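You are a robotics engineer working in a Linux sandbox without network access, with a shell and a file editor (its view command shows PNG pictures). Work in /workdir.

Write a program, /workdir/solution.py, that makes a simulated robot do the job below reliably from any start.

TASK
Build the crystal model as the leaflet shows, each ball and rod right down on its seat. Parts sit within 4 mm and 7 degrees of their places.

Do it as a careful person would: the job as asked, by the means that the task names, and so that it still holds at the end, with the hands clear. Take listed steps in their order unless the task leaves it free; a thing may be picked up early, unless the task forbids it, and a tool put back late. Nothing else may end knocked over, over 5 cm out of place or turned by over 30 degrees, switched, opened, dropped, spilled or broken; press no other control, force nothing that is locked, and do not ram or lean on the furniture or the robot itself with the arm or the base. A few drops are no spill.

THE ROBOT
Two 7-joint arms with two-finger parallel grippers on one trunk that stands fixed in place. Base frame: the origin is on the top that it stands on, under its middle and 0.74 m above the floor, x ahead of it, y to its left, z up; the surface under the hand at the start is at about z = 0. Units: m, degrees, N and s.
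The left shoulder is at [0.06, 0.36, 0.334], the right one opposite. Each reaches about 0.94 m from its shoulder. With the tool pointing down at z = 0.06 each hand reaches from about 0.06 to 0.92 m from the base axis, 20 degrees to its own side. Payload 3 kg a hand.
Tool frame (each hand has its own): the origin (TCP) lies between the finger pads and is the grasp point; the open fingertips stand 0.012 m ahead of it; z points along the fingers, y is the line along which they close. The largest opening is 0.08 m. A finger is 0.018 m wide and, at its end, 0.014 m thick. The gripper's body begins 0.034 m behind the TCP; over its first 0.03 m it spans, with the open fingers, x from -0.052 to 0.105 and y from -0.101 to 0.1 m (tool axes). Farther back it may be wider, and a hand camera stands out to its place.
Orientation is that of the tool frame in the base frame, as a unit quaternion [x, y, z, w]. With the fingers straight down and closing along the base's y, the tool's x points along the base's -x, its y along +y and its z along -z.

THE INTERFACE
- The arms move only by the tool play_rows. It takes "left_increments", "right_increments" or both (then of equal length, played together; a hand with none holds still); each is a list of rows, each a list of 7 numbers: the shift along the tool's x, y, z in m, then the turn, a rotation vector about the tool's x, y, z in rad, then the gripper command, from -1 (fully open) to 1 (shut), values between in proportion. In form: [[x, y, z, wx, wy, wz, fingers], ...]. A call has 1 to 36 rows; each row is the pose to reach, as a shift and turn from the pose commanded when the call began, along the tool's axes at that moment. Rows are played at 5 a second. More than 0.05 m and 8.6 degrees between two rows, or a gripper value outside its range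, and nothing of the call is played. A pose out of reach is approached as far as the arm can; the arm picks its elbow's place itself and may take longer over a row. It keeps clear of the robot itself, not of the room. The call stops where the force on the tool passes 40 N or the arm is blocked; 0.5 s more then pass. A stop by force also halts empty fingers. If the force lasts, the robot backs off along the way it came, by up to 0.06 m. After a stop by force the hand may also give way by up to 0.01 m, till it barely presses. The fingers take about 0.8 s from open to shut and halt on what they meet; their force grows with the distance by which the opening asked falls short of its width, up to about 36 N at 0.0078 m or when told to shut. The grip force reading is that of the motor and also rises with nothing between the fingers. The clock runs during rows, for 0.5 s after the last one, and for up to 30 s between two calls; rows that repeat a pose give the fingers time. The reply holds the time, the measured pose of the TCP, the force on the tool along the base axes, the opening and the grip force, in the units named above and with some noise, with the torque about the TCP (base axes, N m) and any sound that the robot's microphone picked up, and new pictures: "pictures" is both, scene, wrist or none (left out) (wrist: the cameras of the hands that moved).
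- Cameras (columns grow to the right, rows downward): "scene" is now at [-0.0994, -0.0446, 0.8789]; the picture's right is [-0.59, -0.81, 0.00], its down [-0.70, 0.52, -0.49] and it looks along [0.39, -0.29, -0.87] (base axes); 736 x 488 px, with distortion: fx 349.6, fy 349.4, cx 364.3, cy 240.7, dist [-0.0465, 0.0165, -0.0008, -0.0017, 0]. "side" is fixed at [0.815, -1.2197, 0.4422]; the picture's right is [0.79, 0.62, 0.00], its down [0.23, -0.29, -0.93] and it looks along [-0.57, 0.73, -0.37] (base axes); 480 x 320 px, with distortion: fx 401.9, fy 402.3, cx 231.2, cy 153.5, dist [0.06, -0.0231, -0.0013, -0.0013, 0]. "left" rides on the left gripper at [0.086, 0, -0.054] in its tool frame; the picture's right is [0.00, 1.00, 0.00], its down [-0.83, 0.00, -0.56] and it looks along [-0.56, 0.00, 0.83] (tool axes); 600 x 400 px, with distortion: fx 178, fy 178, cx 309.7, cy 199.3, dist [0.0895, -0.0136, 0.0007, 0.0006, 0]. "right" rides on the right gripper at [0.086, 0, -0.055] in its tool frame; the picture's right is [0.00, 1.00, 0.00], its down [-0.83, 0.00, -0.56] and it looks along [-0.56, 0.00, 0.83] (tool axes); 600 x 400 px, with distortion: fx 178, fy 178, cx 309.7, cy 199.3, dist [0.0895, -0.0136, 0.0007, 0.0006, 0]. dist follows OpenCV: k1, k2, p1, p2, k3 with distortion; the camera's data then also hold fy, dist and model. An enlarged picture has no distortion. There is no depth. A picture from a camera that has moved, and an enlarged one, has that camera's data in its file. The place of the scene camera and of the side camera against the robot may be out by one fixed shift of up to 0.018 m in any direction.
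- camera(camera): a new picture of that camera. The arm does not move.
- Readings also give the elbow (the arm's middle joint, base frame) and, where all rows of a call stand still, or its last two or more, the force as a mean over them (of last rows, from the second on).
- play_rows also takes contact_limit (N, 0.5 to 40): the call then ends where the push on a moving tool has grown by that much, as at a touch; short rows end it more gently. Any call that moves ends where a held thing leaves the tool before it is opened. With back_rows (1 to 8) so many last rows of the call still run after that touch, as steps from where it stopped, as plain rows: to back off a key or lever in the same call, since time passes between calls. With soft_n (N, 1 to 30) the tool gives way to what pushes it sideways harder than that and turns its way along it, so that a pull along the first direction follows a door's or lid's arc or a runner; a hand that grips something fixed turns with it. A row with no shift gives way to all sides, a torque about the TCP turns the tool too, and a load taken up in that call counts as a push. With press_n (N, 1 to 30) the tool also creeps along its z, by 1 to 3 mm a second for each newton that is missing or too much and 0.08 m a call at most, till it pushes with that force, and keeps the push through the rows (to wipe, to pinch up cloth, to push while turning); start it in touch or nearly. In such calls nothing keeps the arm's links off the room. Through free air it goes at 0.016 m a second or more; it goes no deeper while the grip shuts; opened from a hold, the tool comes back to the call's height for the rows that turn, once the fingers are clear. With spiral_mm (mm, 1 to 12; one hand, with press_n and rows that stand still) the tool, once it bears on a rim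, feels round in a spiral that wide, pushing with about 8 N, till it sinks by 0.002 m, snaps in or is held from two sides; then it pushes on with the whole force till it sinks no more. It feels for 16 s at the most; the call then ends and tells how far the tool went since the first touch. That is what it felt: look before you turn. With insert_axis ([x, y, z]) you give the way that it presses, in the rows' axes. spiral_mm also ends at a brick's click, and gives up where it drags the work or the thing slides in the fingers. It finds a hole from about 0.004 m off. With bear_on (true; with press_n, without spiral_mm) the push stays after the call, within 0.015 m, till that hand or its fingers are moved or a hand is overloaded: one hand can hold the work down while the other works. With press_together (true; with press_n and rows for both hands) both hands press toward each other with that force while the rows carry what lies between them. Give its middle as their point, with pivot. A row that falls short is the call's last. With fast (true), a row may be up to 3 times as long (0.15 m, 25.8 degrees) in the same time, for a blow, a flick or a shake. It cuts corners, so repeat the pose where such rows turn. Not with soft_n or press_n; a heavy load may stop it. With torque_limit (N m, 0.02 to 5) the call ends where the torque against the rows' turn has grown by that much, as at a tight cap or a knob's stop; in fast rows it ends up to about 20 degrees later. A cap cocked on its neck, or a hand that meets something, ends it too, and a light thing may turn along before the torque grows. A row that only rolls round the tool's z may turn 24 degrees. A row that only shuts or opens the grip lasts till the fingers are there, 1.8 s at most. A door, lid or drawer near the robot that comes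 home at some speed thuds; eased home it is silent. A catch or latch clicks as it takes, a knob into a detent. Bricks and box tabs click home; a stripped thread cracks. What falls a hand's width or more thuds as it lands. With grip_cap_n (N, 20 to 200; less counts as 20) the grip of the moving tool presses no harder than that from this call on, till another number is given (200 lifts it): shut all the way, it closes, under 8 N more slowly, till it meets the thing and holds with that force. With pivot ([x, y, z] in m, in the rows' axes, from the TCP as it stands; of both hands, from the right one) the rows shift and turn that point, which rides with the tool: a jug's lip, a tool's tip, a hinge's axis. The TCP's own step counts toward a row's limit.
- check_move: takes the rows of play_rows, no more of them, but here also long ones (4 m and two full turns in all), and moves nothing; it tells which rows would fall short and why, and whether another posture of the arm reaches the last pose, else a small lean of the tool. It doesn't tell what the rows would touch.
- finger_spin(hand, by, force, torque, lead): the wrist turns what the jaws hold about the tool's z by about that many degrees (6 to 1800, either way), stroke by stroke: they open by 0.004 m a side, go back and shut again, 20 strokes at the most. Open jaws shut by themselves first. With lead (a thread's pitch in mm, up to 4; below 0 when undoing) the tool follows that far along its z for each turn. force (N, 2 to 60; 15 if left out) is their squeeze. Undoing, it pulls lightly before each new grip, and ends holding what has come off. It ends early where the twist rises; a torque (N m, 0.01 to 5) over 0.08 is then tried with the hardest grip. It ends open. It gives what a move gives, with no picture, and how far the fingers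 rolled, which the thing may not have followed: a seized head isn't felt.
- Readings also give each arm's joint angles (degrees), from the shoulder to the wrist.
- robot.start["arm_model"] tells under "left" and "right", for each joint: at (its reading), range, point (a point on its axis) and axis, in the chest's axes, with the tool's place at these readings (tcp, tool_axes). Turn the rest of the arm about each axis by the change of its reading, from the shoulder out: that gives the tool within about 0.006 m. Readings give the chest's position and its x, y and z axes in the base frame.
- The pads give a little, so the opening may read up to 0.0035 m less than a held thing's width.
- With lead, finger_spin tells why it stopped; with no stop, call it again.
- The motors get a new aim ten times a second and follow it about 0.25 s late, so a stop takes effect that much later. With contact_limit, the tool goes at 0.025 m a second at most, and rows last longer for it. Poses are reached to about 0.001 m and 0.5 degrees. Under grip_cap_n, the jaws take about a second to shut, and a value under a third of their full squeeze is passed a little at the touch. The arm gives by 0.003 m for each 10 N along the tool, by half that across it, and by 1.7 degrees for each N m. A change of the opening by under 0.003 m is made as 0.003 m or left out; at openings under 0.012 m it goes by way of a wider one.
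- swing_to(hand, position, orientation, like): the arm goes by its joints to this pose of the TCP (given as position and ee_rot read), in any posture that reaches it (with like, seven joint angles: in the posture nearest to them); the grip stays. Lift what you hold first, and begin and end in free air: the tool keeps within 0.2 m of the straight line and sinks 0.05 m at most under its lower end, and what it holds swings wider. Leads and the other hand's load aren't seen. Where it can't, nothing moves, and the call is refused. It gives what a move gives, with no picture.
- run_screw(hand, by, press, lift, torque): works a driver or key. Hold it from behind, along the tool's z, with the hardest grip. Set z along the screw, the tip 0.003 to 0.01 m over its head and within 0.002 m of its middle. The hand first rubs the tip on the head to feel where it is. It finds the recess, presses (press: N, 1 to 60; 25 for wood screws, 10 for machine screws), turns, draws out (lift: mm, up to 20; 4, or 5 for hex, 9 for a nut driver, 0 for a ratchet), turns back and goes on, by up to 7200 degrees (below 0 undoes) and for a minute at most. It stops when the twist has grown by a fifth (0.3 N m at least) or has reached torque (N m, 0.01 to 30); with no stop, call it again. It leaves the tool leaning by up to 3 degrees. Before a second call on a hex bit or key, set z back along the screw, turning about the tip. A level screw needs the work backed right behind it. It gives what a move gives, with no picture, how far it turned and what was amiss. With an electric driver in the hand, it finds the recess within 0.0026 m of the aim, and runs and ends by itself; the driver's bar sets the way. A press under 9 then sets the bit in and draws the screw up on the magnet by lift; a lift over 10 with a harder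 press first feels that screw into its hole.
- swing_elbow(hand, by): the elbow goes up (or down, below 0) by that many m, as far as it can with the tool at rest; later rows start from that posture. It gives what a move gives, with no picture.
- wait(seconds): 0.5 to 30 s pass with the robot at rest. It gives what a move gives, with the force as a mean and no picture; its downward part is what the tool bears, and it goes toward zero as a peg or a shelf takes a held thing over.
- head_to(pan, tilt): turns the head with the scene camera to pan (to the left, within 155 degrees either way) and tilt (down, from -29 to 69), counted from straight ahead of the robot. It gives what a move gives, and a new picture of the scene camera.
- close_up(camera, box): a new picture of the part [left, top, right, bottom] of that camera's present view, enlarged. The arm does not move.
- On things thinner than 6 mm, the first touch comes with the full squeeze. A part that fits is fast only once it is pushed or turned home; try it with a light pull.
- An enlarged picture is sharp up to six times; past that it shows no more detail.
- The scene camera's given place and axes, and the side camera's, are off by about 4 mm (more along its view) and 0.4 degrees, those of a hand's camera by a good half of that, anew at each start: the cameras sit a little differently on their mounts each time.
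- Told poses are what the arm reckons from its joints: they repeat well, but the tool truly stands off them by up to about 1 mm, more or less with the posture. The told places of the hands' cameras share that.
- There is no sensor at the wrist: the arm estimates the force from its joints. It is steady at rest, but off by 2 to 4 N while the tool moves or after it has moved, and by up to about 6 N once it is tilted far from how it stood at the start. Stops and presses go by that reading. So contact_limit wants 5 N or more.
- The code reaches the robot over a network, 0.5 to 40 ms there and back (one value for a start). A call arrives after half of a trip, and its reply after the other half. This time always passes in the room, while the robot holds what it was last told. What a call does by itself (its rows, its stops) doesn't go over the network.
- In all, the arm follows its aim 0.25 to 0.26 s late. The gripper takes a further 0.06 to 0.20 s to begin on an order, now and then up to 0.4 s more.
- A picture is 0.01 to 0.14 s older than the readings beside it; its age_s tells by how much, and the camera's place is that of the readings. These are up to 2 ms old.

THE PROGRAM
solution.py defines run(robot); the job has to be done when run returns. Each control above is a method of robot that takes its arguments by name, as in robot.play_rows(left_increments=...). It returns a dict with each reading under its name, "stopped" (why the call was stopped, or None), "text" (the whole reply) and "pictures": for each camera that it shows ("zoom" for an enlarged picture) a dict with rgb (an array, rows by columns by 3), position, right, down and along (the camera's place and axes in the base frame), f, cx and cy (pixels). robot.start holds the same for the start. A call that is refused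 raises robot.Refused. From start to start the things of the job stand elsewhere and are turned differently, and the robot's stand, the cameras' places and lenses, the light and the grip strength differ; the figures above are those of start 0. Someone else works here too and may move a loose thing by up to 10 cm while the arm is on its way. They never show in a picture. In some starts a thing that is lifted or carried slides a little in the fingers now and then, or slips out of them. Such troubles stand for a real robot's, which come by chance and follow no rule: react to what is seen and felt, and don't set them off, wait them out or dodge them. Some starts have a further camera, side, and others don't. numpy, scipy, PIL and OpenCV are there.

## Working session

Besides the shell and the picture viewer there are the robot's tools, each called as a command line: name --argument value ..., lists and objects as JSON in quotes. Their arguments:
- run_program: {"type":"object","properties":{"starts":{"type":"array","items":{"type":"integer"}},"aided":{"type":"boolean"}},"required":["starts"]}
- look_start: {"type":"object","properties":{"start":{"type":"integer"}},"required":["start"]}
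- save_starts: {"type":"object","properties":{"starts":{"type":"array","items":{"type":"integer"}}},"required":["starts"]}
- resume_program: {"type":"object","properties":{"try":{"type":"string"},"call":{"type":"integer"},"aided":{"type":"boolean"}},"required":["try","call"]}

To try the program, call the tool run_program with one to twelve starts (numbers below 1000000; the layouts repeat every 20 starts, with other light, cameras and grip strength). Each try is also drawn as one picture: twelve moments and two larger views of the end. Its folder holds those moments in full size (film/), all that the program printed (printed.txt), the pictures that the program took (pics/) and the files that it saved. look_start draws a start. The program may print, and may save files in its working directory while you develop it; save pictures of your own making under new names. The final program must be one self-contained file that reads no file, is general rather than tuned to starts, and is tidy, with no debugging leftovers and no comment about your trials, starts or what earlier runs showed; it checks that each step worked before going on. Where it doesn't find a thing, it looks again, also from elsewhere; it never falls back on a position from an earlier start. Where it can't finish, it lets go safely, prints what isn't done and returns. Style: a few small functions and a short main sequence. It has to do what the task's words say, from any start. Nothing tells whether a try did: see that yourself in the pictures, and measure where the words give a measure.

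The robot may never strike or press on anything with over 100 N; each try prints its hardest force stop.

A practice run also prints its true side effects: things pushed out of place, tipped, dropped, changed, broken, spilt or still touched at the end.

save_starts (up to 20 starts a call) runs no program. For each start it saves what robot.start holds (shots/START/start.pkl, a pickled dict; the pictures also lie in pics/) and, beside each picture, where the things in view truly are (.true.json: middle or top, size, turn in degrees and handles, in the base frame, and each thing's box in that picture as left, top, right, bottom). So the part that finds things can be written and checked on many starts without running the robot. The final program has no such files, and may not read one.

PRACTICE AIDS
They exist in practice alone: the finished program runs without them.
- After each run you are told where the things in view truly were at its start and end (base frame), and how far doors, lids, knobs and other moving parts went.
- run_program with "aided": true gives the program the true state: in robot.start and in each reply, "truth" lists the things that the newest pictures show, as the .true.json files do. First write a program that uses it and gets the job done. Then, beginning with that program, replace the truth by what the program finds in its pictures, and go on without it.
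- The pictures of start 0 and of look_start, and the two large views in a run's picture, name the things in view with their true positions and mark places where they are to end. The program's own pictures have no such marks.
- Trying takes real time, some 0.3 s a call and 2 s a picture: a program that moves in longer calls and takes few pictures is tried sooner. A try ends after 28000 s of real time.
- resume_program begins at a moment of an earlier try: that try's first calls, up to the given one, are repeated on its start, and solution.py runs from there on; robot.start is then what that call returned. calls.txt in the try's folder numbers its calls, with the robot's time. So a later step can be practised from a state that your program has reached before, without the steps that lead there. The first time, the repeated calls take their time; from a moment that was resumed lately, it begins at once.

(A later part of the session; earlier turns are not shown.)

View /workdir/tmp/a.png

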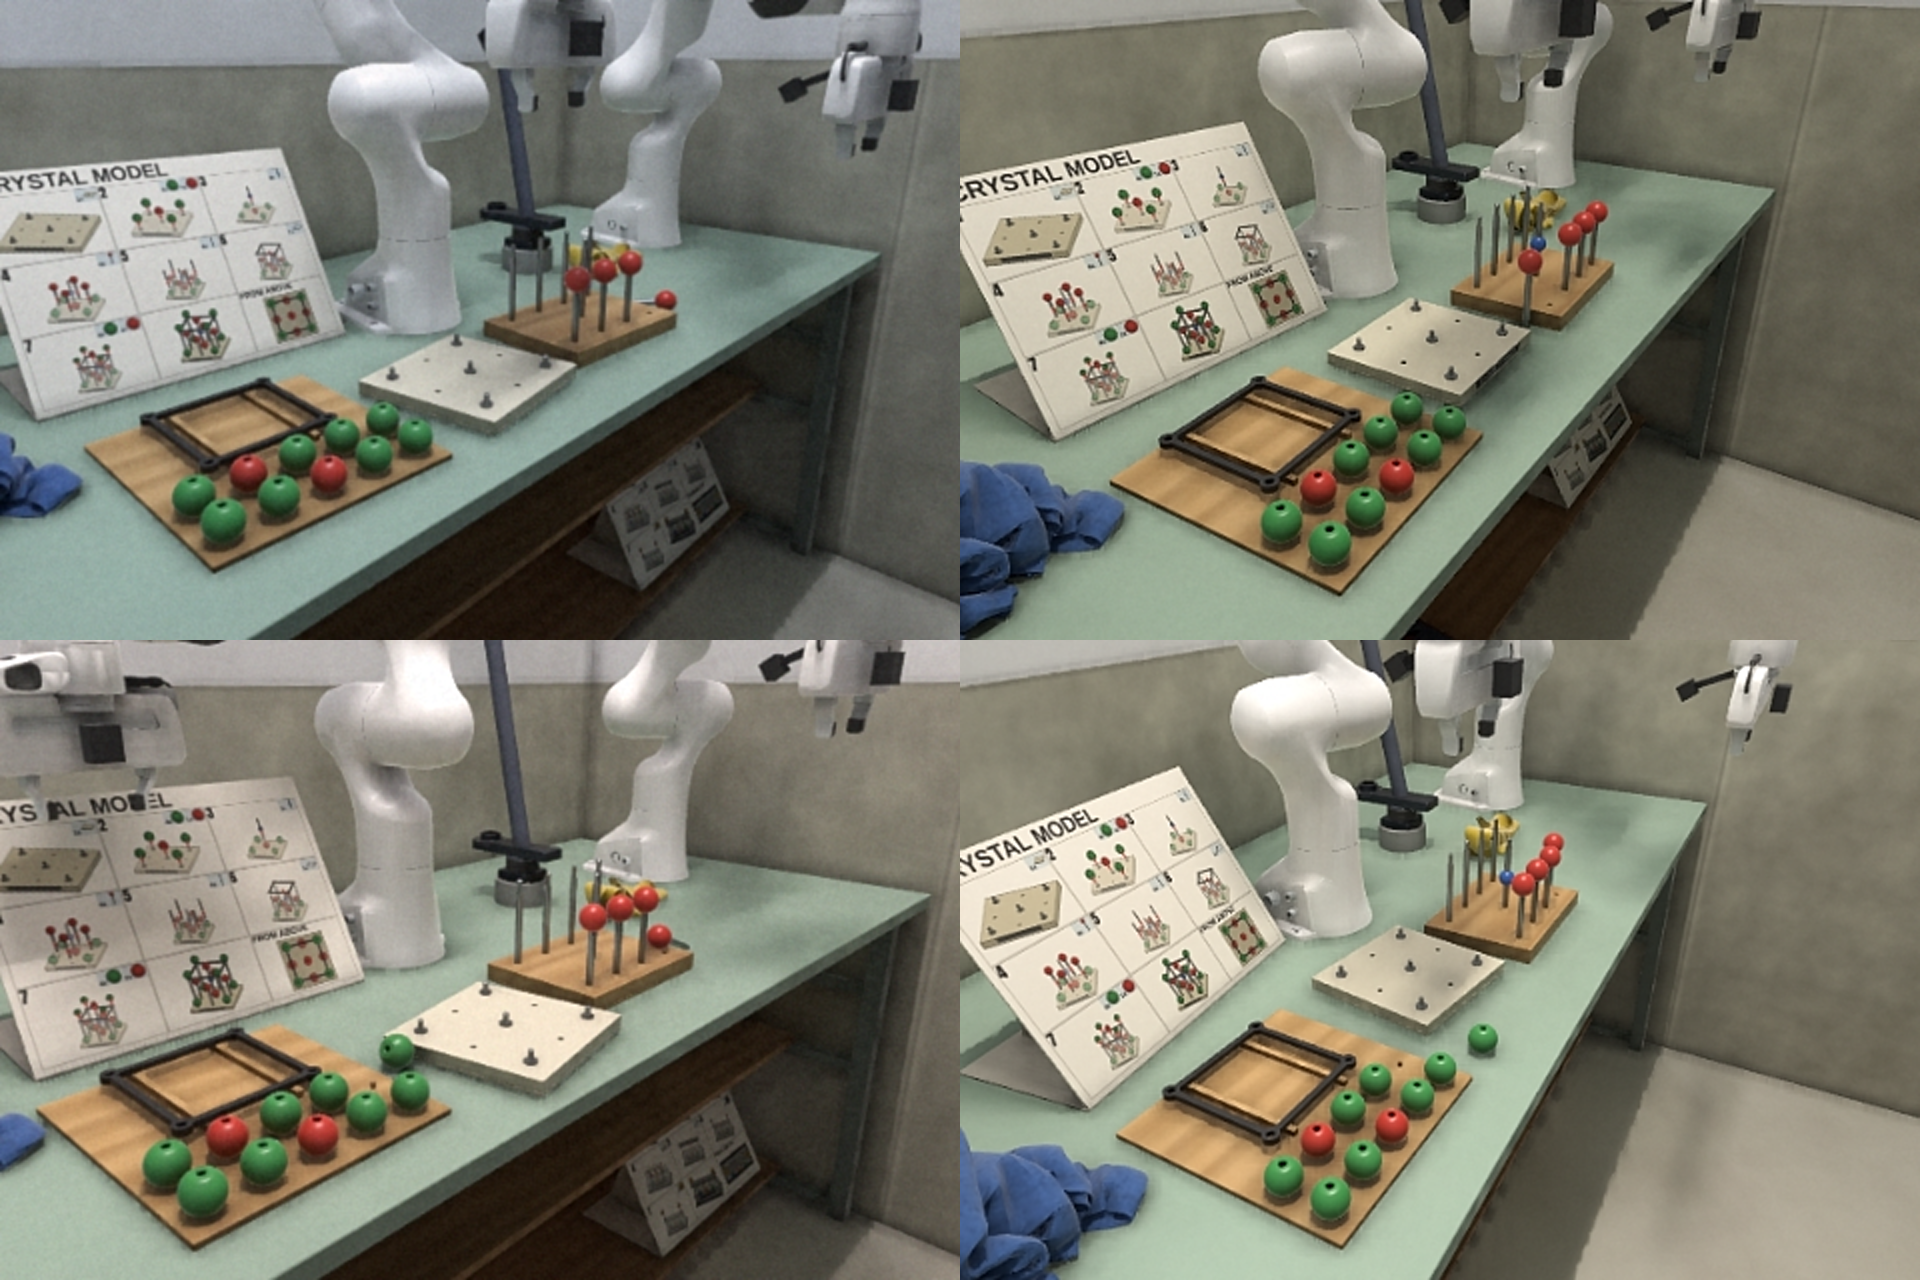

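```bash
cd /workdir; cat > solution.py <<'EOF'
import numpy as np, cv2, pickle
def sv(r,name):
    for c,p in r['pictures'].items():
        cv2.imwrite(f'{name}_{c}.png',p['rgb'][...,::-1])
        print(name,c,{k:v for k,v in p.items() if k!='rgb'},p['rgb'].shape)
def run(robot):
    print(robot.start.get('truth'))
    r=robot.close_up(camera='side',box=[10,110,180,260]); sv(r,'z0'); print(r['text'])
    for i,b in enumerate([[20,120,100,180],[70,115,150,175],[25,160,105,220],[85,150,165,210],[35,190,115,250],[95,180,175,240]]):
        r=robot.close_up(camera='side',box=b); sv(r,f'z{i+1}')
    r=robot.close_up(camera='side',box=[160,130,280,230]); sv(r,'zb')
    r=robot.close_up(camera='side',box=[230,90,340,190]); sv(r,'zr')
    r=robot.close_up(camera='side',box=[70,180,260,310]); sv(r,'zt')
EOF
```

```text
(no output)
```

run_program --starts '[15]' --aided true

```text
start 15: the program ran to its end; ended at 0 s after 10 calls; force stops 0; side effects: none; picture: runs/003_start15/film.png
truly, at the start (base frame, m): crystal model base middle [0.278, -0.476, 0.018], turned -98.0 degrees; green ball middle [0.414, -0.878, 0.025], turned 88.0 degrees; green ball middle [0.415, -0.825, 0.025], turned 88.0 degrees; green ball middle [0.418, -0.717, 0.025], turned 88.0 degrees; green ball middle [0.42, -0.663, 0.025], turned 88.0 degrees; green ball middle [0.359, -0.877, 0.025], turned 88.0 degrees; green ball middle [0.362, -0.769, 0.025], turned 88.0 degrees; green ball middle [0.363, -0.715, 0.025], turned 88.0 degrees; green ball middle [0.436, -0.576, 0.017], turned 15.0 degrees; red ball middle [0.417, -0.771, 0.025], turned 88.0 degrees; red ball middle [0.36, -0.823, 0.025], turned 88.0 degrees; square frame middle [0.244, -0.766, 0.021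], turned 88.0 degrees; stemmed red ball middle [0.385, -0.32, 0.073], turned 90.0 degrees; corner rod middle [0.265, -0.32, 0.075], turned 90.0 degrees; stemmed red ball middle [0.385, -0.26, 0.073], turned 90.0 degrees; corner rod middle [0.265, -0.26, 0.075], turned 90.0 degrees
truly, at the end (base frame, m): crystal model base middle [0.278, -0.476, 0.018], turned -98.0 degrees; green ball middle [0.414, -0.878, 0.025], turned 88.0 degrees; green ball middle [0.415, -0.825, 0.025], turned 88.0 degrees; green ball middle [0.418, -0.717, 0.025], turned 88.0 degrees; green ball middle [0.42, -0.663, 0.025], turned 88.0 degrees; green ball middle [0.359, -0.877, 0.025], turned 88.0 degrees; green ball middle [0.362, -0.769, 0.025], turned 88.0 degrees; green ball middle [0.363, -0.715, 0.025], turned 88.0 degrees; green ball middle [0.436, -0.576, 0.017], turned 15.0 degrees; red ball middle [0.417, -0.771, 0.025], turned 88.0 degrees; red ball middle [0.36, -0.823, 0.025], turned 88.0 degrees; square frame middle [0.244, -0.766, 0.021], turned 88.0 degrees; stemmed red ball middle [0.385, -0.32, 0.073], turned 90.0 degrees; corner rod middle [0.265, -0.32, 0.075], turned 90.0 degrees; stemmed red ball middle [0.385, -0.26, 0.073], turned 90.0 degrees; corner rod middle [0.265, -0.26, 0.075], turned 90.0 degrees
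0.225 , -0.4317, -0.8735]), 'along': array([-0.4038,  0.7746, -0.4868]), 'f': 774.4, 'cx': 526.8, 'cy': 92.9, 'age_s': 0.086} (320, 480, 3)
2.15 times; it has an f, cx and cy of its own
z1 zoom {'position': array([ 0.7024, -1.2619,  0.5613]), 'right': array([0.8867, 0.4623, 0.    ]), 'down': array([ 0.225 , -0.4317, -0.8735]), 'along': array([-0.4038,  0.7746, -0.4868]), 'f': 1943.1, 'cx': 1147.4, 'cy': 178.1, 'age_s': 0.073} (320, 480, 3)
z2 zoom {'position': array([ 0.7024, -1.2619,  0.5613]), 'right': array([0.8867, 0.4623, 0.    ]), 'down': array([ 0.225 , -0.4317, -0.8735]), 'along': array([-0.4038,  0.7746, -0.4868]), 'f': 1935.0, 'cx': 883.3, 'cy': 205.0, 'age_s': 0.103} (320, 480, 3)
z3 zoom {'position': array([ 0.7024, -1.2619,  0.5613]), 'right': array([0.8867, 0.4623, 0.    ]), 'down': array([ 0.225 , -0.4317, -0.8735]), 'along': array([-0.4038,  0.7746, -0.4868]), 'f': 1945.8, 'cx': 1122.4, 'cy': -35.1, 'age_s': 0.089} (320, 480, 3)
z4 zoom {'position': array([ 0.7024, -1.2619,  0.5613]), 'right': array([0.8867, 0.4623, 0.    ]), 'down': array([ 0.225 , -0.4317, -0.8735]), 'along': array([-0.4038,  0.7746, -0.4868]), 'f': 1932.3, 'cx': 803.6, 'cy': 18.6, 'age_s': 0.076} (320, 480, 3)
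z5 zoom {'position': array([ 0.7024, -1.2619,  0.5613]), 'right': array([0.8867, 0.4623, 0.    ]), 'down': array([ 0.225 , -0.4317, -0.8735]), 'along': array([-0.4038,  0.7746, -0.4868]), 'f': 1940.4, 'cx': 1067.3, 'cy': -193.7, 'age_s': 0.096} (320, 480, 3)
z6 zoom {'position': array([ 0.7024, -1.2619,  0.5613]), 'right': array([0.8867, 0.4623, 0.    ]), 'down': array([ 0.225 , -0.4317, -0.8735]), 'along': array([-0.4038,  0.7746, -0.4868]), 'f': 1932.3, 'cx': 750.7, 'cy': -140.7, 'age_s': 0.083} (320, 480, 3)
zb zoom {'position': array([ 0.7024, -1.2619,  0.5613]), 'right': array([0.8867, 0.4623, 0.    ]), 'down': array([ 0.225 , -0.4317, -0.8735]), 'along': array([-0.4038,  0.7746, -0.4868]), 'f': 1158.4, 'cx': 275.5, 'cy': 75.1, 'age_s': 0.079} (320, 480, 3)
zr zoom {'position': array([ 0.7024, -1.2619,  0.5613]), 'right': array([0.8867, 0.4623, 0.    ]), 'down': array([ 0.225 , -0.4317, -0.8735]), 'along': array([-0.4038,  0.7746, -0.4868]), 'f': 1158.4, 'cx': 67.8, 'cy': 202.9, 'age_s': 0.099} (320, 480, 3)
zt zoom {'position': array([ 0.7024, -1.2619,  0.5613]), 'right': array([0.8867, 0.4623, 0.    ]), 'down': array([ 0.225 , -0.4317, -0.8735]), 'along': array([-0.4038,  0.7746, -0.4868]), 'f': 897.4, 'cx': 402.0, 'cy': -65.4, 'age_s': 0.076} (320, 480, 3)
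```

```bash
cd /workdir; ls -R runs/003_start15; python3 -c "
import cv2, numpy as np
d='runs/003_start15/'
import glob,os
L=['z0','z1','z2','z3','z4','z5','z6','zb','zr']
ims=[cv2.resize(cv2.imread(glob.glob(d+'**/'+n+'_zoom.png',recursive=True)[0]),None,fx=1.33,fy=1.33,interpolation=cv2.INTER_CUBIC) for n in L]
cv2.imwrite('tmp/a.png',np.vstack([np.hstack(ims[r*3:r*3+3]) for r in range(3)]))
"
```

```text
runs/003_start15:
calls.txt
film
film.png
pics
printed.txt
solution.py
z0_zoom.png
z1_zoom.png
z2_zoom.png
z3_zoom.png
z4_zoom.png
z5_zoom.png
z6_zoom.png
zb_zoom.png
zr_zoom.png
zt_zoom.png

runs/003_start15/film:
00_0s.png
01_0s.png
02_0s.png
03_0s.png
04_0s.png
05_0s.png
06_0s.png
07_0s.png
08_0s.png
09_0s.png
10_0s.png
11_0s.png

runs/003_start15/pics:
000_left.json
000_left.png
000_right.json
000_right.png
000_scene.json
000_scene.png
000_side.json
000_side.png
001_zoom.json
001_zoom.png
002_zoom.json
002_zoom.png
003_zoom.json
003_zoom.png
004_zoom.json
004_zoom.png
005_zoom.json
005_zoom.png
006_zoom.json
006_zoom.png
007_zoom.json
007_zoom.png
008_zoom.json
008_zoom.png
009_zoom.json
009_zoom.png
010_zoom.json
010_zoom.png
```

View /workdir/tmp/a.png

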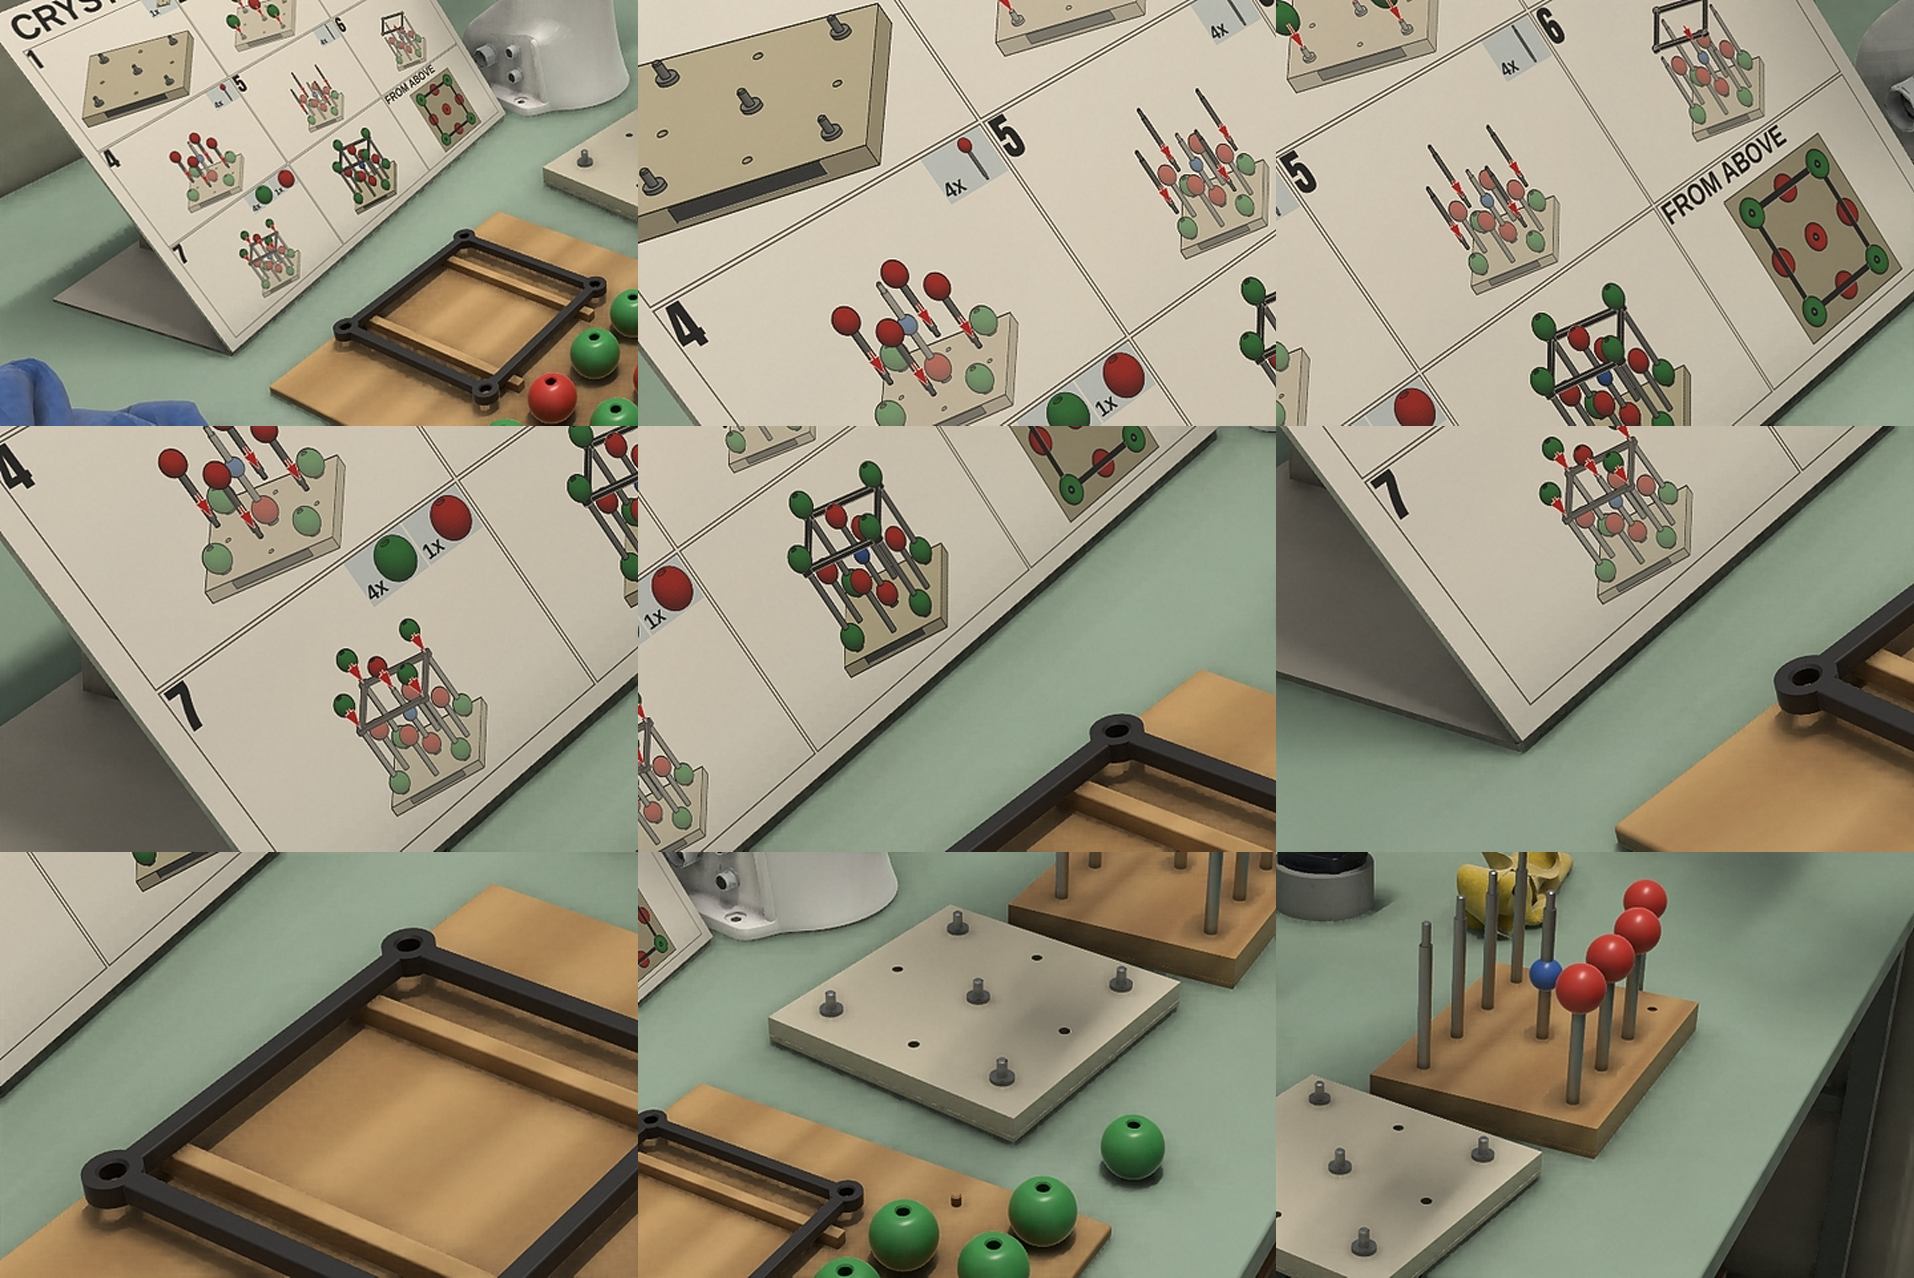

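```bash
cd /workdir; mkdir -p dev; cat > dev/lib0.py <<'EOF'
import numpy as np, cv2, pickle, time
from scipy.spatial.transform import Rotation as Rot
np.set_printoptions(precision=4,suppress=True,linewidth=160)
LOG=[]
def down(yaw=0,tilt=0):
    return (Rot.from_euler('z',yaw,degrees=True)*Rot.from_quat([0,1,0,0])*Rot.from_euler('y',tilt,degrees=True)).as_matrix()
class Arm:
    def __init__(s,robot,hand='right'):
        s.r=robot; s.h=hand; s.last=robot.start; s.g=-1.0
    @property
    def p(s): return np.array(s.last[s.h+'_position'])
    @property
    def R(s): return Rot.from_quat(s.last[s.h+'_ee_rot']).as_matrix()
    def rows(s,p,R,step=0.04,ang=7.5,g=None):
        g=s.g if g is None else g
        d=s.R.T@(np.array(p)-s.p); w=Rot.from_matrix(s.R.T@R).as_rotvec()
        n=int(max(1,np.ceil(np.linalg.norm(d)/step),np.ceil(np.degrees(np.linalg.norm(w))/ang)))
        return [[*map(float,d*k/n),*map(float,w*k/n),g] for k in range(1,n+1)]
    def play(s,rows,**k):
        s.last=s.r.play_rows(**{s.h+'_increments':rows},**k); return s.last
    def go(s,p,R=None,step=0.04,**k):
        R=s.R if R is None else R
        while True:
            rows=s.rows(p,R,step)
            s.play(rows[:36],**k)
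            if len(rows)<=36 or s.last['stopped']: break
        return s.last
    def grip(s,g,**k):
        s.g=g; return s.play([[0,0,0,0,0,0,g]]*2,**k)
    def check(s,p,R):
        return s.r.check_move(**{s.h+'_increments':s.rows(p,R,0.1,20)})
    def shot(s,name,box=None,cam=None):
        cam=cam or s.h
        r=s.r.close_up(camera=cam,box=[int(b) for b in box]) if box is not None else s.r.camera(camera=cam)
        pic=list(r['pictures'].values())[0]
        LOG.append((name,pic,{k:v for k,v in s.last.items() if k!='pictures'}))
        cv2.imwrite(name+'.png',pic['rgb'][...,::-1])
        return pic
def proj(pic,P):
    d=np.array(P)-pic['position']; x=d@pic['right']/(d@pic['along']); y=d@pic['down']/(d@pic['along'])
    k=pic.get('dist',np.zeros(5)); r2=x*x+y*y; s=1+k[0]*r2+k[1]*r2*r2
    return np.array([pic['cx']+pic['f']*(x*s+2*k[2]*x*y+k[3]*(r2+2*x*x)),pic['cy']+pic.get('fy',pic['f'])*(y*s+k[2]*(r2+2*y*y)+2*k[3]*x*y)])
def boxat(pic,P,w=100):
    u,v=proj(pic,P); H,W=pic['rgb'].shape[:2]; h=w*H/W
    u=np.clip(u,w/2,W-w/2); v=np.clip(v,h/2,H-h/2)
    return [u-w/2,v-h/2,u+w/2,v+h/2]
def dump(): pickle.dump(LOG,open('log.pkl','wb'))
def things(r,name): return [t for t in r['truth'] if t['name']==name]
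EOF
cat > dev/e1.py <<'EOF'
def run(robot):
    a=Arm(robot)
    T=robot.start['truth']; print(type(T))
    if isinstance(T,dict): T=T['things']
    B=np.array([0.306,-0.491,0.018])
    t=time.time()
    r=a.go([0.40,-0.70,0.30],down(0)); print(r['text'],time.time()-t); print(r.keys()); print(r.get('truth'))
    r=a.go([0.40,-0.491,0.25],down(0)); print(r['text'],time.time()-t)
    p=a.shot('a'); print(time.time()-t)
    a.shot('a1',boxat(p,B,250)); print(time.time()-t)
    r=a.go([0.42,-0.491,0.12],down(0)); print(r['text'])
    p=a.shot('b')
    for i,(dx,dy) in enumerate([(0,0),(.07,.07),(.07,0),(-.07,0)]):
        a.shot(f'b{i}',boxat(p,B+[dx,dy,0.005],100))
    r=a.go([0.42,-0.491,0.25],down(0))
    r=a.go([0.42,-0.23,0.25],down(0)); print(r['text'])
    p=a.shot('c'); a.shot('c1',boxat(p,[0.325,-0.23,0.08],300))
    print(a.check([0.265,-0.32,0.2],down(0))['text'])
    print(a.check([0.185,-0.327,0.2],down(0))['text'])
    r=a.go([0.42,-0.77,0.25],down(0)); print(r['text'])
    p=a.shot('d'); a.shot('d1',boxat(p,[0.33,-0.77,0.02],300))
    r=a.go([0.45,-0.77,0.10],down(0)); print(r['text'])
    p=a.shot('e'); a.shot('e1',boxat(p,[0.40,-0.772,0.03],100)); a.shot('e2',boxat(p,[0.352,-0.705,0.02],100))
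    r=a.go([0.35,-0.70,0.30],down(0))
    r=a.go([0.35,-0.70,0.30],down(180-1e-3 if 0 else -120)); print(r['text'])
    p=a.shot('f')
    dump()
EOF
cat dev/lib0.py dev/e1.py > solution.py
```

```text
(no output)
```

run_program --starts '[5]' --aided true

```text
start 5: the program ran to its end; ended at 22 s after 26 calls; force stops 0; side effects: none; picture: runs/004_start5/film.png
truly, at the start (base frame, m): crystal model base middle [0.306, -0.491, 0.018], turned 90.0 degrees; green ball middle [0.457, -0.879, 0.025], turned 91.0 degrees; green ball middle [0.456, -0.825, 0.025], turned 91.0 degrees; green ball middle [0.453, -0.717, 0.025], turned 91.0 degrees; green ball middle [0.452, -0.663, 0.025], turned 91.0 degrees; green ball middle [0.402, -0.88, 0.025], turned 91.0 degrees; green ball middle [0.4, -0.772, 0.025], turned 91.0 degrees; green ball middle [0.398, -0.718, 0.025], turned 91.0 degrees; green ball middle [0.397, -0.664, 0.025], turned 91.0 degrees; red ball middle [0.455, -0.771, 0.025], turned 91.0 degrees; red ball middle [0.401, -0.826, 0.025], turned 91.0 degrees; square frame middle [0.282, -0.775, 0.021], turned 91.0 degrees; stemmed red ball middle [0.385, -0.32, 0.073], turned 90.0 degrees; corner rod middle [0.265, -0.32, 0.075], turned 90.0 degrees; stemmed red ball middle [0.385, -0.26, 0.073], turned 90.0 degrees; corner rod middle [0.265, -0.26, 0.075], turned 90.0 degrees
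truly, at the end (base frame, m): crystal model base middle [0.306, -0.491, 0.018], turned 90.0 degrees; green ball middle [0.457, -0.879, 0.025], turned 91.0 degrees; green ball middle [0.456, -0.825, 0.025], turned 91.0 degrees; green ball middle [0.453, -0.717, 0.025], turned 91.0 degrees; green ball middle [0.452, -0.663, 0.025], turned 91.0 degrees; green ball middle [0.402, -0.88, 0.025], turned 91.0 degrees; green ball middle [0.4, -0.772, 0.025], turned 91.0 degrees; green ball middle [0.398, -0.718, 0.025], turned 91.0 degrees; green ball middle [0.397, -0.664, 0.025], turned 91.0 degrees; red ball middle [0.455, -0.771, 0.025], turned 91.0 degrees; red ball middle [0.401, -0.826, 0.025], turned 91.0 degrees; square frame middle [0.282, -0.775, 0.021], turned 91.0 degrees; stemmed red ball middle [0.385, -0.32, 0.073], turned 90.0 degrees; corner rod middle [0.265, -0.32, 0.075], turned 90.0 degrees; stemmed red ball middle [0.385, -0.26, 0.073], turned 90.0 degrees; corner rod middle [0.265, -0.26, 0.075], turned 90.0 degrees
 3 (row 2: the arm would meet the robot's body; short by 0.026 m and 0.0 degrees; no clear posture reaches the last pose from here)
clock: 14.4
left_position: [0.5582, -0.0445, 0.297]
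left_ee_rot: [0.0, 1.0, 0.0, 0.0]
left_force: [-0.1, -0.1, 0.7]
left_moment: [0.16, -0.07, 0.09]
left_finger_gap: 0.0801
left_finger_force: 0.2
left_joint angles: [35.2, 17.9, 4.3, 99.9, -1.5, 62.3, 40.1]
left_elbow: [0.2, 0.2542, 0.6089]
right_position: [0.4214, -0.7693, 0.2489]
right_ee_rot: [-0.001, 1.0, 0.002, 0.001]
right_force: [-1.4, 1.1, 0.7]
right_moment: [-0.19, -0.13, -0.01]
right_finger_gap: 0.0801
right_finger_force: 0.0
right_joint angles: [-74.4, 6.0, 26.2, 124.8, -3.2, 49.9, -46.4]
right_elbow: [0.1241, -0.4528, 0.641]
right joints allow a turn about the tool's z of: [160.0, -160.0]
chest position: [0.0001, 0.0, 0.3341]
chest axes: [[1.0, 0.0, 0.0], [0.0, 1.0, 0.0], [0.0, 0.0, 1.0]]
head pan, tilt: [-33.0, 58.0]
clock: 16.6
left_position: [0.5582, -0.0446, 0.2971]
left_ee_rot: [0.0, 1.0, 0.0, 0.0]
left_force: [0.0, -0.4, 0.5]
left_moment: [0.14, -0.12, 0.06]
left_finger_gap: 0.0801
left_finger_force: 0.1
left_joint angles: [35.2, 17.9, 4.3, 99.9, -1.5, 62.3, 40.1]
left_elbow: [0.2, 0.2542, 0.6089]
right_position: [0.4488, -0.7708, 0.0995]
right_ee_rot: [-0.001, 1.0, 0.002, 0.001]
right_force: [-1.6, 1.4, 2.5]
right_moment: [-0.19, -0.09, 0.05]
right_finger_gap: 0.0801
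right_finger_force: 0.1
right_joint angles: [-71.2, 26.5, 23.9, 123.3, -18.6, 33.7, -34.0]
right_elbow: [0.1589, -0.5469, 0.5832]
right joints allow a turn about the tool's z of: [200.0, -200.0]
chest position: [0.0001, 0.0, 0.3341]
chest axes: [[1.0, 0.0, 0.0], [0.0, 1.0, 0.0], [0.0, 0.0, 1.0]]
head pan, tilt: [-33.0, 58.0]
clock: 22.3
left_position: [0.5581, -0.0446, 0.2971]
left_ee_rot: [0.0, 1.0, 0.0, 0.0]
left_force: [0.0, -0.1, 0.6]
left_moment: [0.13, -0.1, 0.03]
left_finger_gap: 0.0801
left_finger_force: 0.0
left_joint angles: [35.2, 17.9, 4.4, 99.9, -1.5, 62.3, 40.1]
left_elbow: [0.2, 0.2542, 0.6089]
right_position: [0.3498, -0.7005, 0.3]
right_ee_rot: [0.866, 0.499, 0.001, -0.002]
right_force: [-1.2, -0.3, 2.5]
right_moment: [0.03, -0.2, 0.06]
right_finger_gap: 0.0801
right_finger_force: 0.1
right_joint angles: [-97.4, -21.5, 45.8, 139.5, 18.3, 57.4, 56.2]
right_elbow: [0.127, -0.3057, 0.6493]
right joints allow a turn about the tool's z of: [90.0, -280.0]
chest position: [0.0001, 0.0, 0.3341]
chest axes: [[1.0, 0.0, 0.0], [0.0, 1.0, 0.0], [0.0, 0.0, 1.0]]
head pan, tilt: [-33.0, 58.0]
```

```bash
cd /workdir; grep -v '^left\|^chest\|^head' runs/004_start5/printed.txt | cut -c1-600 | head -70; cat > dev/mont.py <<'EOF'
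import sys,cv2,numpy as np,glob,os
# mont.py dir cols scale names...
d=sys.argv[1]; cols=int(sys.argv[2]); sc=float(sys.argv[3]); fs=[]
for n in sys.argv[4:]: fs+=sorted(glob.glob(os.path.join(d,n+'.png')))
ims=[]
for f in fs:
    im=cv2.resize(cv2.imread(f),(int(600*sc),int(400*sc)),interpolation=cv2.INTER_AREA if sc<1 else cv2.INTER_CUBIC)
    cv2.putText(im,os.path.basename(f)[:-4],(4,16),0,0.55,(0,255,255),1,cv2.LINE_AA); ims.append(im)
while len(ims)%cols: ims.append(ims[0]*0)
cv2.imwrite('/workdir/tmp/a.png',np.vstack([np.hstack(ims[r:r+cols]) for r in range(0,len(ims),cols)]))
EOF
python3 dev/mont.py runs/004_start5 3 1 a a1 b b0 b1 b2 c c1 d d1 e1 e2
```

```text
<class 'list'>
clock: 2.5
right_position: [0.3997, -0.6995, 0.3]
right_ee_rot: [0.0, 1.0, 0.0, -0.001]
right_force: [-2.0, 0.4, 1.4]
right_moment: [-0.05, -0.34, 0.03]
right_finger_gap: 0.0801
right_finger_force: 0.0
right_joint angles: [-70.2, -10.2, 24.6, 134.2, 5.1, 55.3, -48.9]
right_elbow: [0.098, -0.365, 0.658]
right joints allow a turn about the tool's z of: [170.0, -160.0]
dict_keys(['stopped', 'text', 'clock', 'left_position', 'left_ee_rot', 'left_force', 'left_moment', 'left_finger_gap', 'left_finger_force', 'left_joint angles', 'left_elbow', 'right_position', 'right_ee_rot', 'right_force', 'right_moment', 'right_finger_gap', 'right_finger_force', 'right_joint angles', 'right_elbow', "right joints allow a turn about the tool's z of", 'chest position', 'chest axes', 'head pan, tilt', 'truth', 'pictures'])
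[{'name': 'crystal model base', 'centre': [0.306, -0.491, 0.018], 'size': [0.2, 0.2, 0.036], 'yaw': 90.0, 'tilt': 0, 'foot_top_z': [0.0, 0.036]}, {'name': 'green ball', 'centre': [0.457, -0.879, 0.025], 'size': [0.038, 0.038, 0.033], 'yaw': 91.0, 'tilt': 0, 'foot_top_z': [0.008, 0.041]}, {'name': 'green ball', 'centre': [0.456, -0.825, 0.025], 'size': [0.038, 0.038, 0.033], 'yaw': 91.0, 'tilt': 0, 'foot_top_z': [0.008, 0.041]}, {'name': 'green ball', 'centre': [0.453, -0.717, 0.025], 'size': [0.038, 0.038, 0.033], 'yaw': 91.0, 'tilt': 0, 'foot_top_z': [0.008, 0.041]}, {'name': 'green ball', 'c
clock: 4.4
right_position: [0.4004, -0.4912, 0.2494]
right_ee_rot: [0.0, 1.0, -0.001, 0.0]
right_force: [-1.7, -0.4, 0.7]
right_moment: [-0.01, -0.21, -0.02]
right_finger_gap: 0.0801
right_finger_force: 0.0
right_joint angles: [-55.3, -30.8, 35.7, 157.2, 22.6, 50.8, -38.3]
right_elbow: [0.04, -0.2469, 0.6403]
right joints allow a turn about the tool's z of: [180.0, -230.0]
4.1879284381866455
4.794003963470459
clock: 5.8
right_position: [0.4204, -0.4907, 0.1207]
right_ee_rot: [0.0, 1.0, -0.001, -0.001]
right_force: [-0.7, 0.2, 1.4]
right_moment: [-0.05, -0.09, 0.08]
right_finger_gap: 0.0801
right_finger_force: 0.1
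right_joint angles: [-67.7, -2.3, 48.8, 159.3, 4.4, 22.4, -23.0]
right_elbow: [0.133, -0.3749, 0.6519]
right joints allow a turn about the tool's z of: [180.0, -180.0]
clock: 10.2
right_position: [0.4198, -0.2309, 0.2507]
right_ee_rot: [0.0, 1.0, 0.0, 0.0]
right_force: [-0.3, 0.4, 0.9]
right_moment: [-0.05, -0.16, 0.0]
right_finger_gap: 0.0801
right_finger_force: 0.1
right_joint angles: [-37.3, -39.4, 57.5, 152.6, 39.1, 58.1, -10.1]
right_elbow: [-0.0302, -0.2039, 0.6061]
right joints allow a turn about the tool's z of: [130.0, -220.0]
right hand would fall short: row 2 (row 2: the arm would meet the robot's body; short by 0.041 m and 0.0 degrees; no clear posture reaches the last pose from here; it does with the tool turned by [-11.0, 11.0, 0.0] degrees about the base axes)
right hand would fall short: row 2, 3 (row 2: the arm would meet the robot's body; short by 0.026 m and 0.0 degrees; no clear posture reaches the last pose from here)
clock: 14.4
right_position: [0.4214, -0.7693, 0.2489]
right_ee_rot: [-0.001, 1.0, 0.002, 0.001]
right_force: [-1.4, 1.1, 0.7]
right_moment: [-0.19, -0.13, -0.01]
right_finger_gap: 0.0801
right_finger_force: 0.0
right_joint angles: [-74.4, 6.0, 26.2, 124.8, -3.2, 49.9, -46.4]
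right_elbow: [0.1241, -0.4528, 0.641]
right joints allow a turn about the tool's z of: [160.0, -160.0]
clock: 16.6
right_position: [0.4488, -0.7708, 0.0995]
right_ee_rot: [-0.001, 1.0, 0.002, 0.001]
right_force: [-1.6, 1.4, 2.5]
right_moment: [-0.19, -0.09, 0.05]
right_finger_gap: 0.0801
right_finger_force: 0.1
right_joint angles: [-71.2, 26.5, 23.9, 123.3, -18.6, 33.7, -34.0]
right_elbow: [0.1589, -0.5469, 0.5832]
right joints allow a turn about the tool's z of: [200.0, -200.0]
clock: 22.3
right_position: [0.3498, -0.7005, 0.3]
right_ee_rot: [0.866, 0.499, 0.001, -0.002]
```

View /workdir/tmp/a.png

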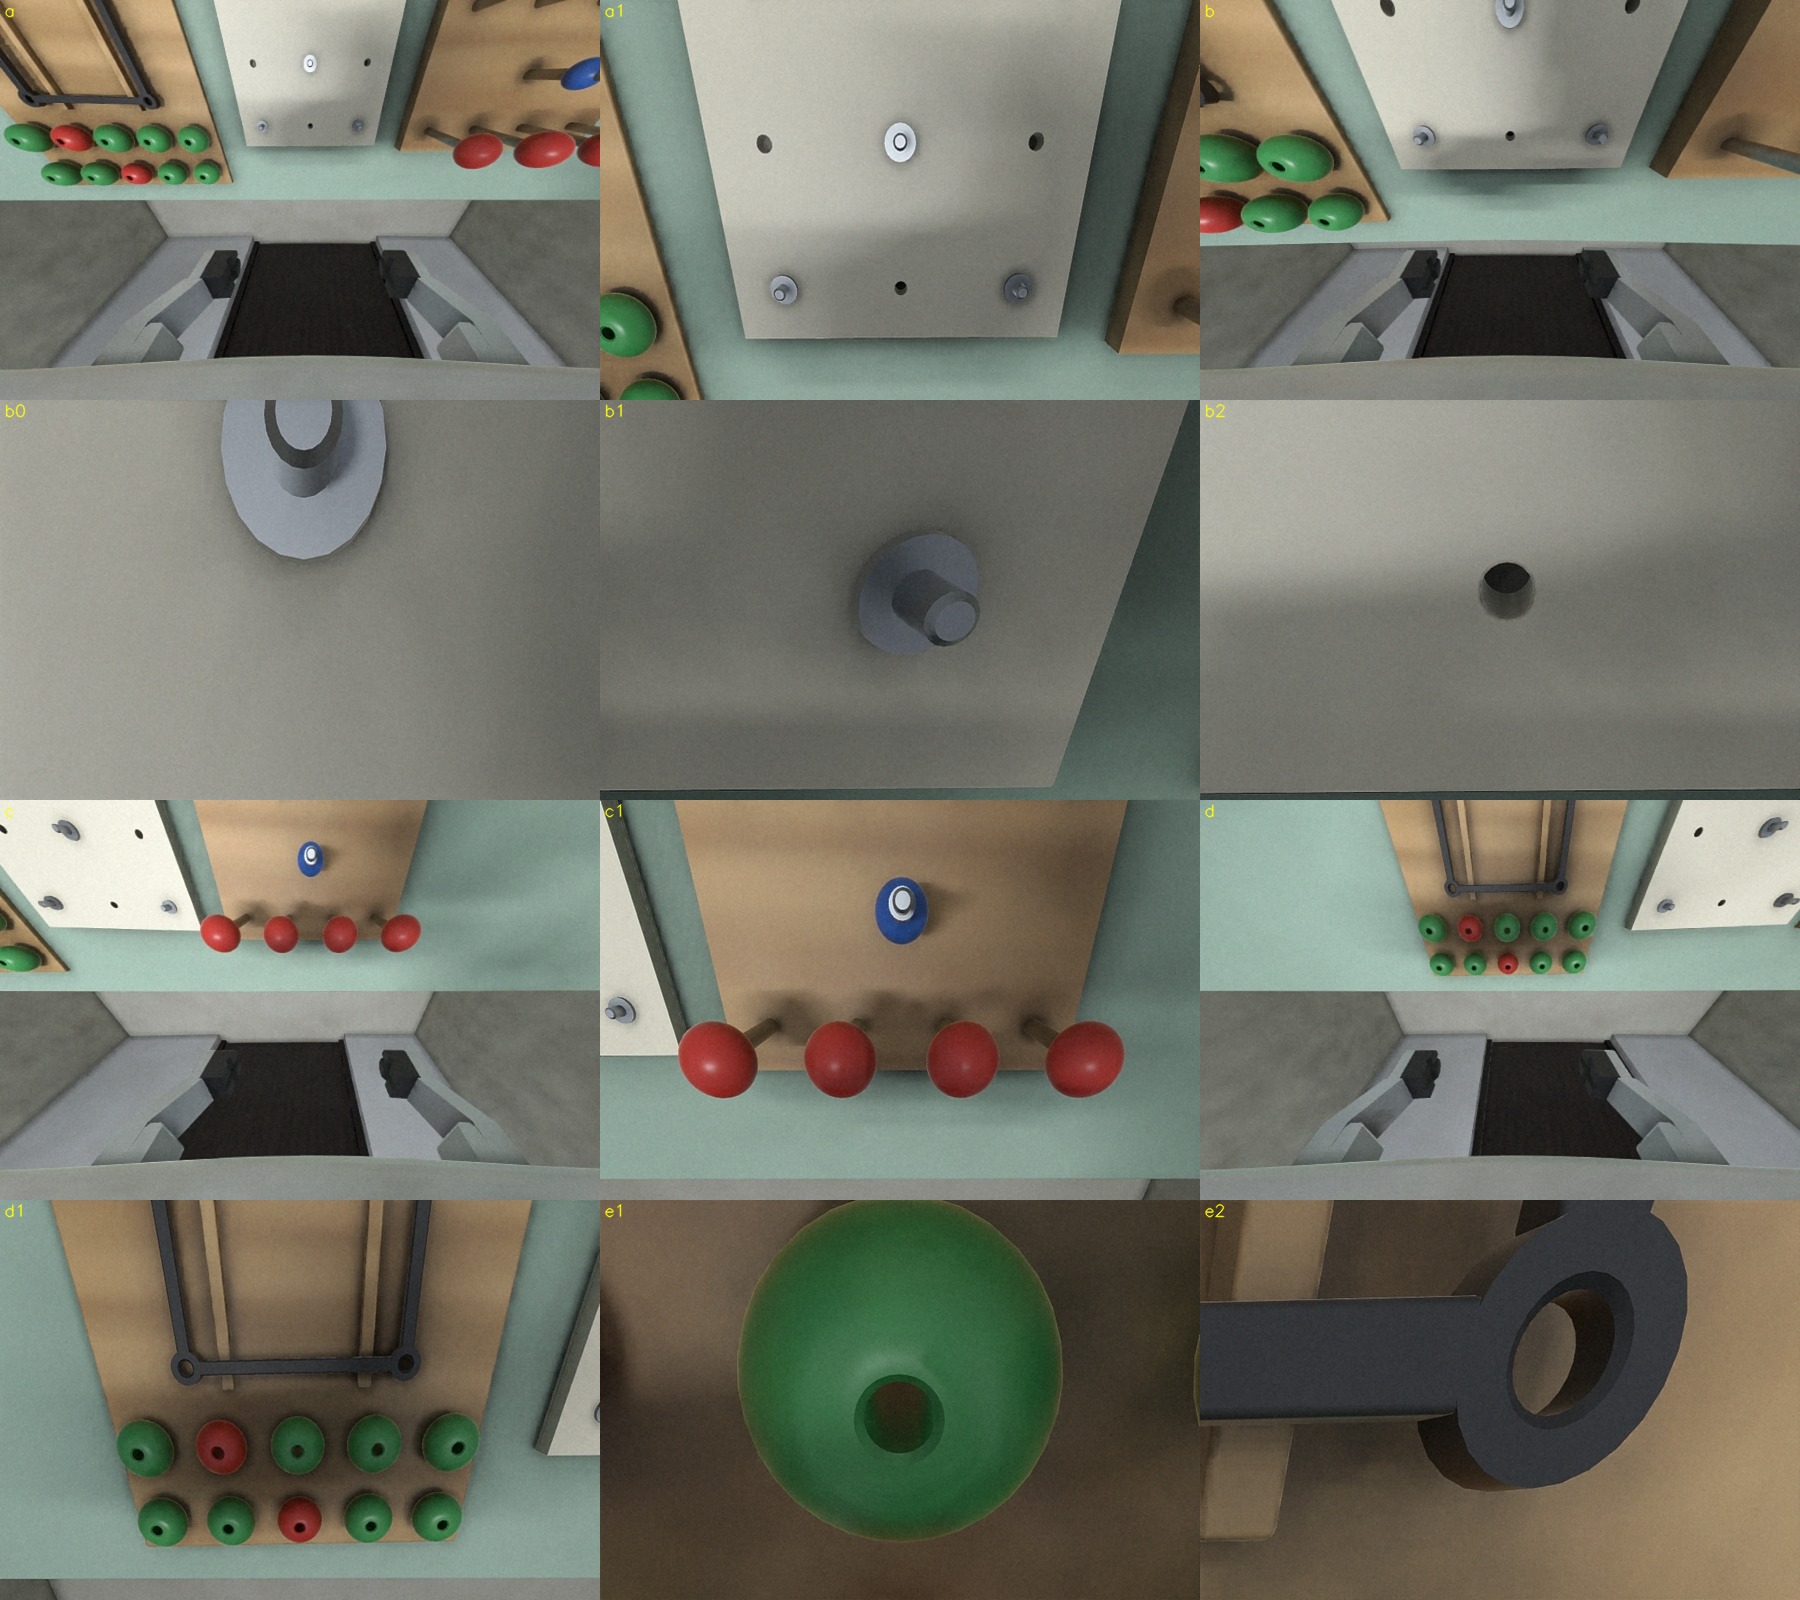

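```bash
cd /workdir; cat > dev/e2.py <<'EOF'
def run(robot):
    a=Arm(robot)
    S=np.array([0.06,-0.36,0])
    def pose(az,r,z,yr,t):
        return S+[r*np.cos(np.radians(az)),r*np.sin(np.radians(az)),z], down(az+yr,t)
    def check(path):
        rows=[]
        for q in path:
            p,R=pose(*q)
            rows.append([*map(float,a.R.T@(p-a.p)),*map(float,Rot.from_matrix(a.R.T@R).as_rotvec()),-1])
        return robot.check_move(right_increments=rows)
    az=-30
    t0=time.time()
    first=True
    for yr in (0,45,90,135,178,-45,-90):
        a.go(*pose(az,0.40,0.28,0,0)); a.go(*pose(az,0.40,0.28,yr/2,0)); a.go(*pose(az,0.40,0.28,yr,0))
        print('yr',yr,a.last['right_joint angles'])
        for z in (0.04,0.12,0.18):
            for t in (0,15,30,45,-15,-30,-45):
                if (abs(yr)<=45 and t>0) or (abs(yr)>=135 and t<0): continue
                rs=np.arange(0.40,0.099,-0.01)
                path=[(az,0.40,0.28,yr,t/2),(az,0.40,0.2,yr,t)]+[(az,r,z,yr,t) for r in rs]
                r=check(path)
                if first: print(r); first=False
                txt=r['text']
                import re
                m=re.search(r'\(row (\d+): (.*?);',txt)
                print('  z',z,'tilt',t,'first fail r=',round(path[int(m.group(1))-1][1],2) if m else None, m.group(2) if m else txt[:60], '|', txt[-90:] if 'another' in txt else '')
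        a.go(*pose(az,0.40,0.28,yr/2,0))
    print(time.time()-t0)
    print(down(0,-30))
EOF
cat dev/lib0.py dev/e2.py > solution.py
```

```text
(no output)
```

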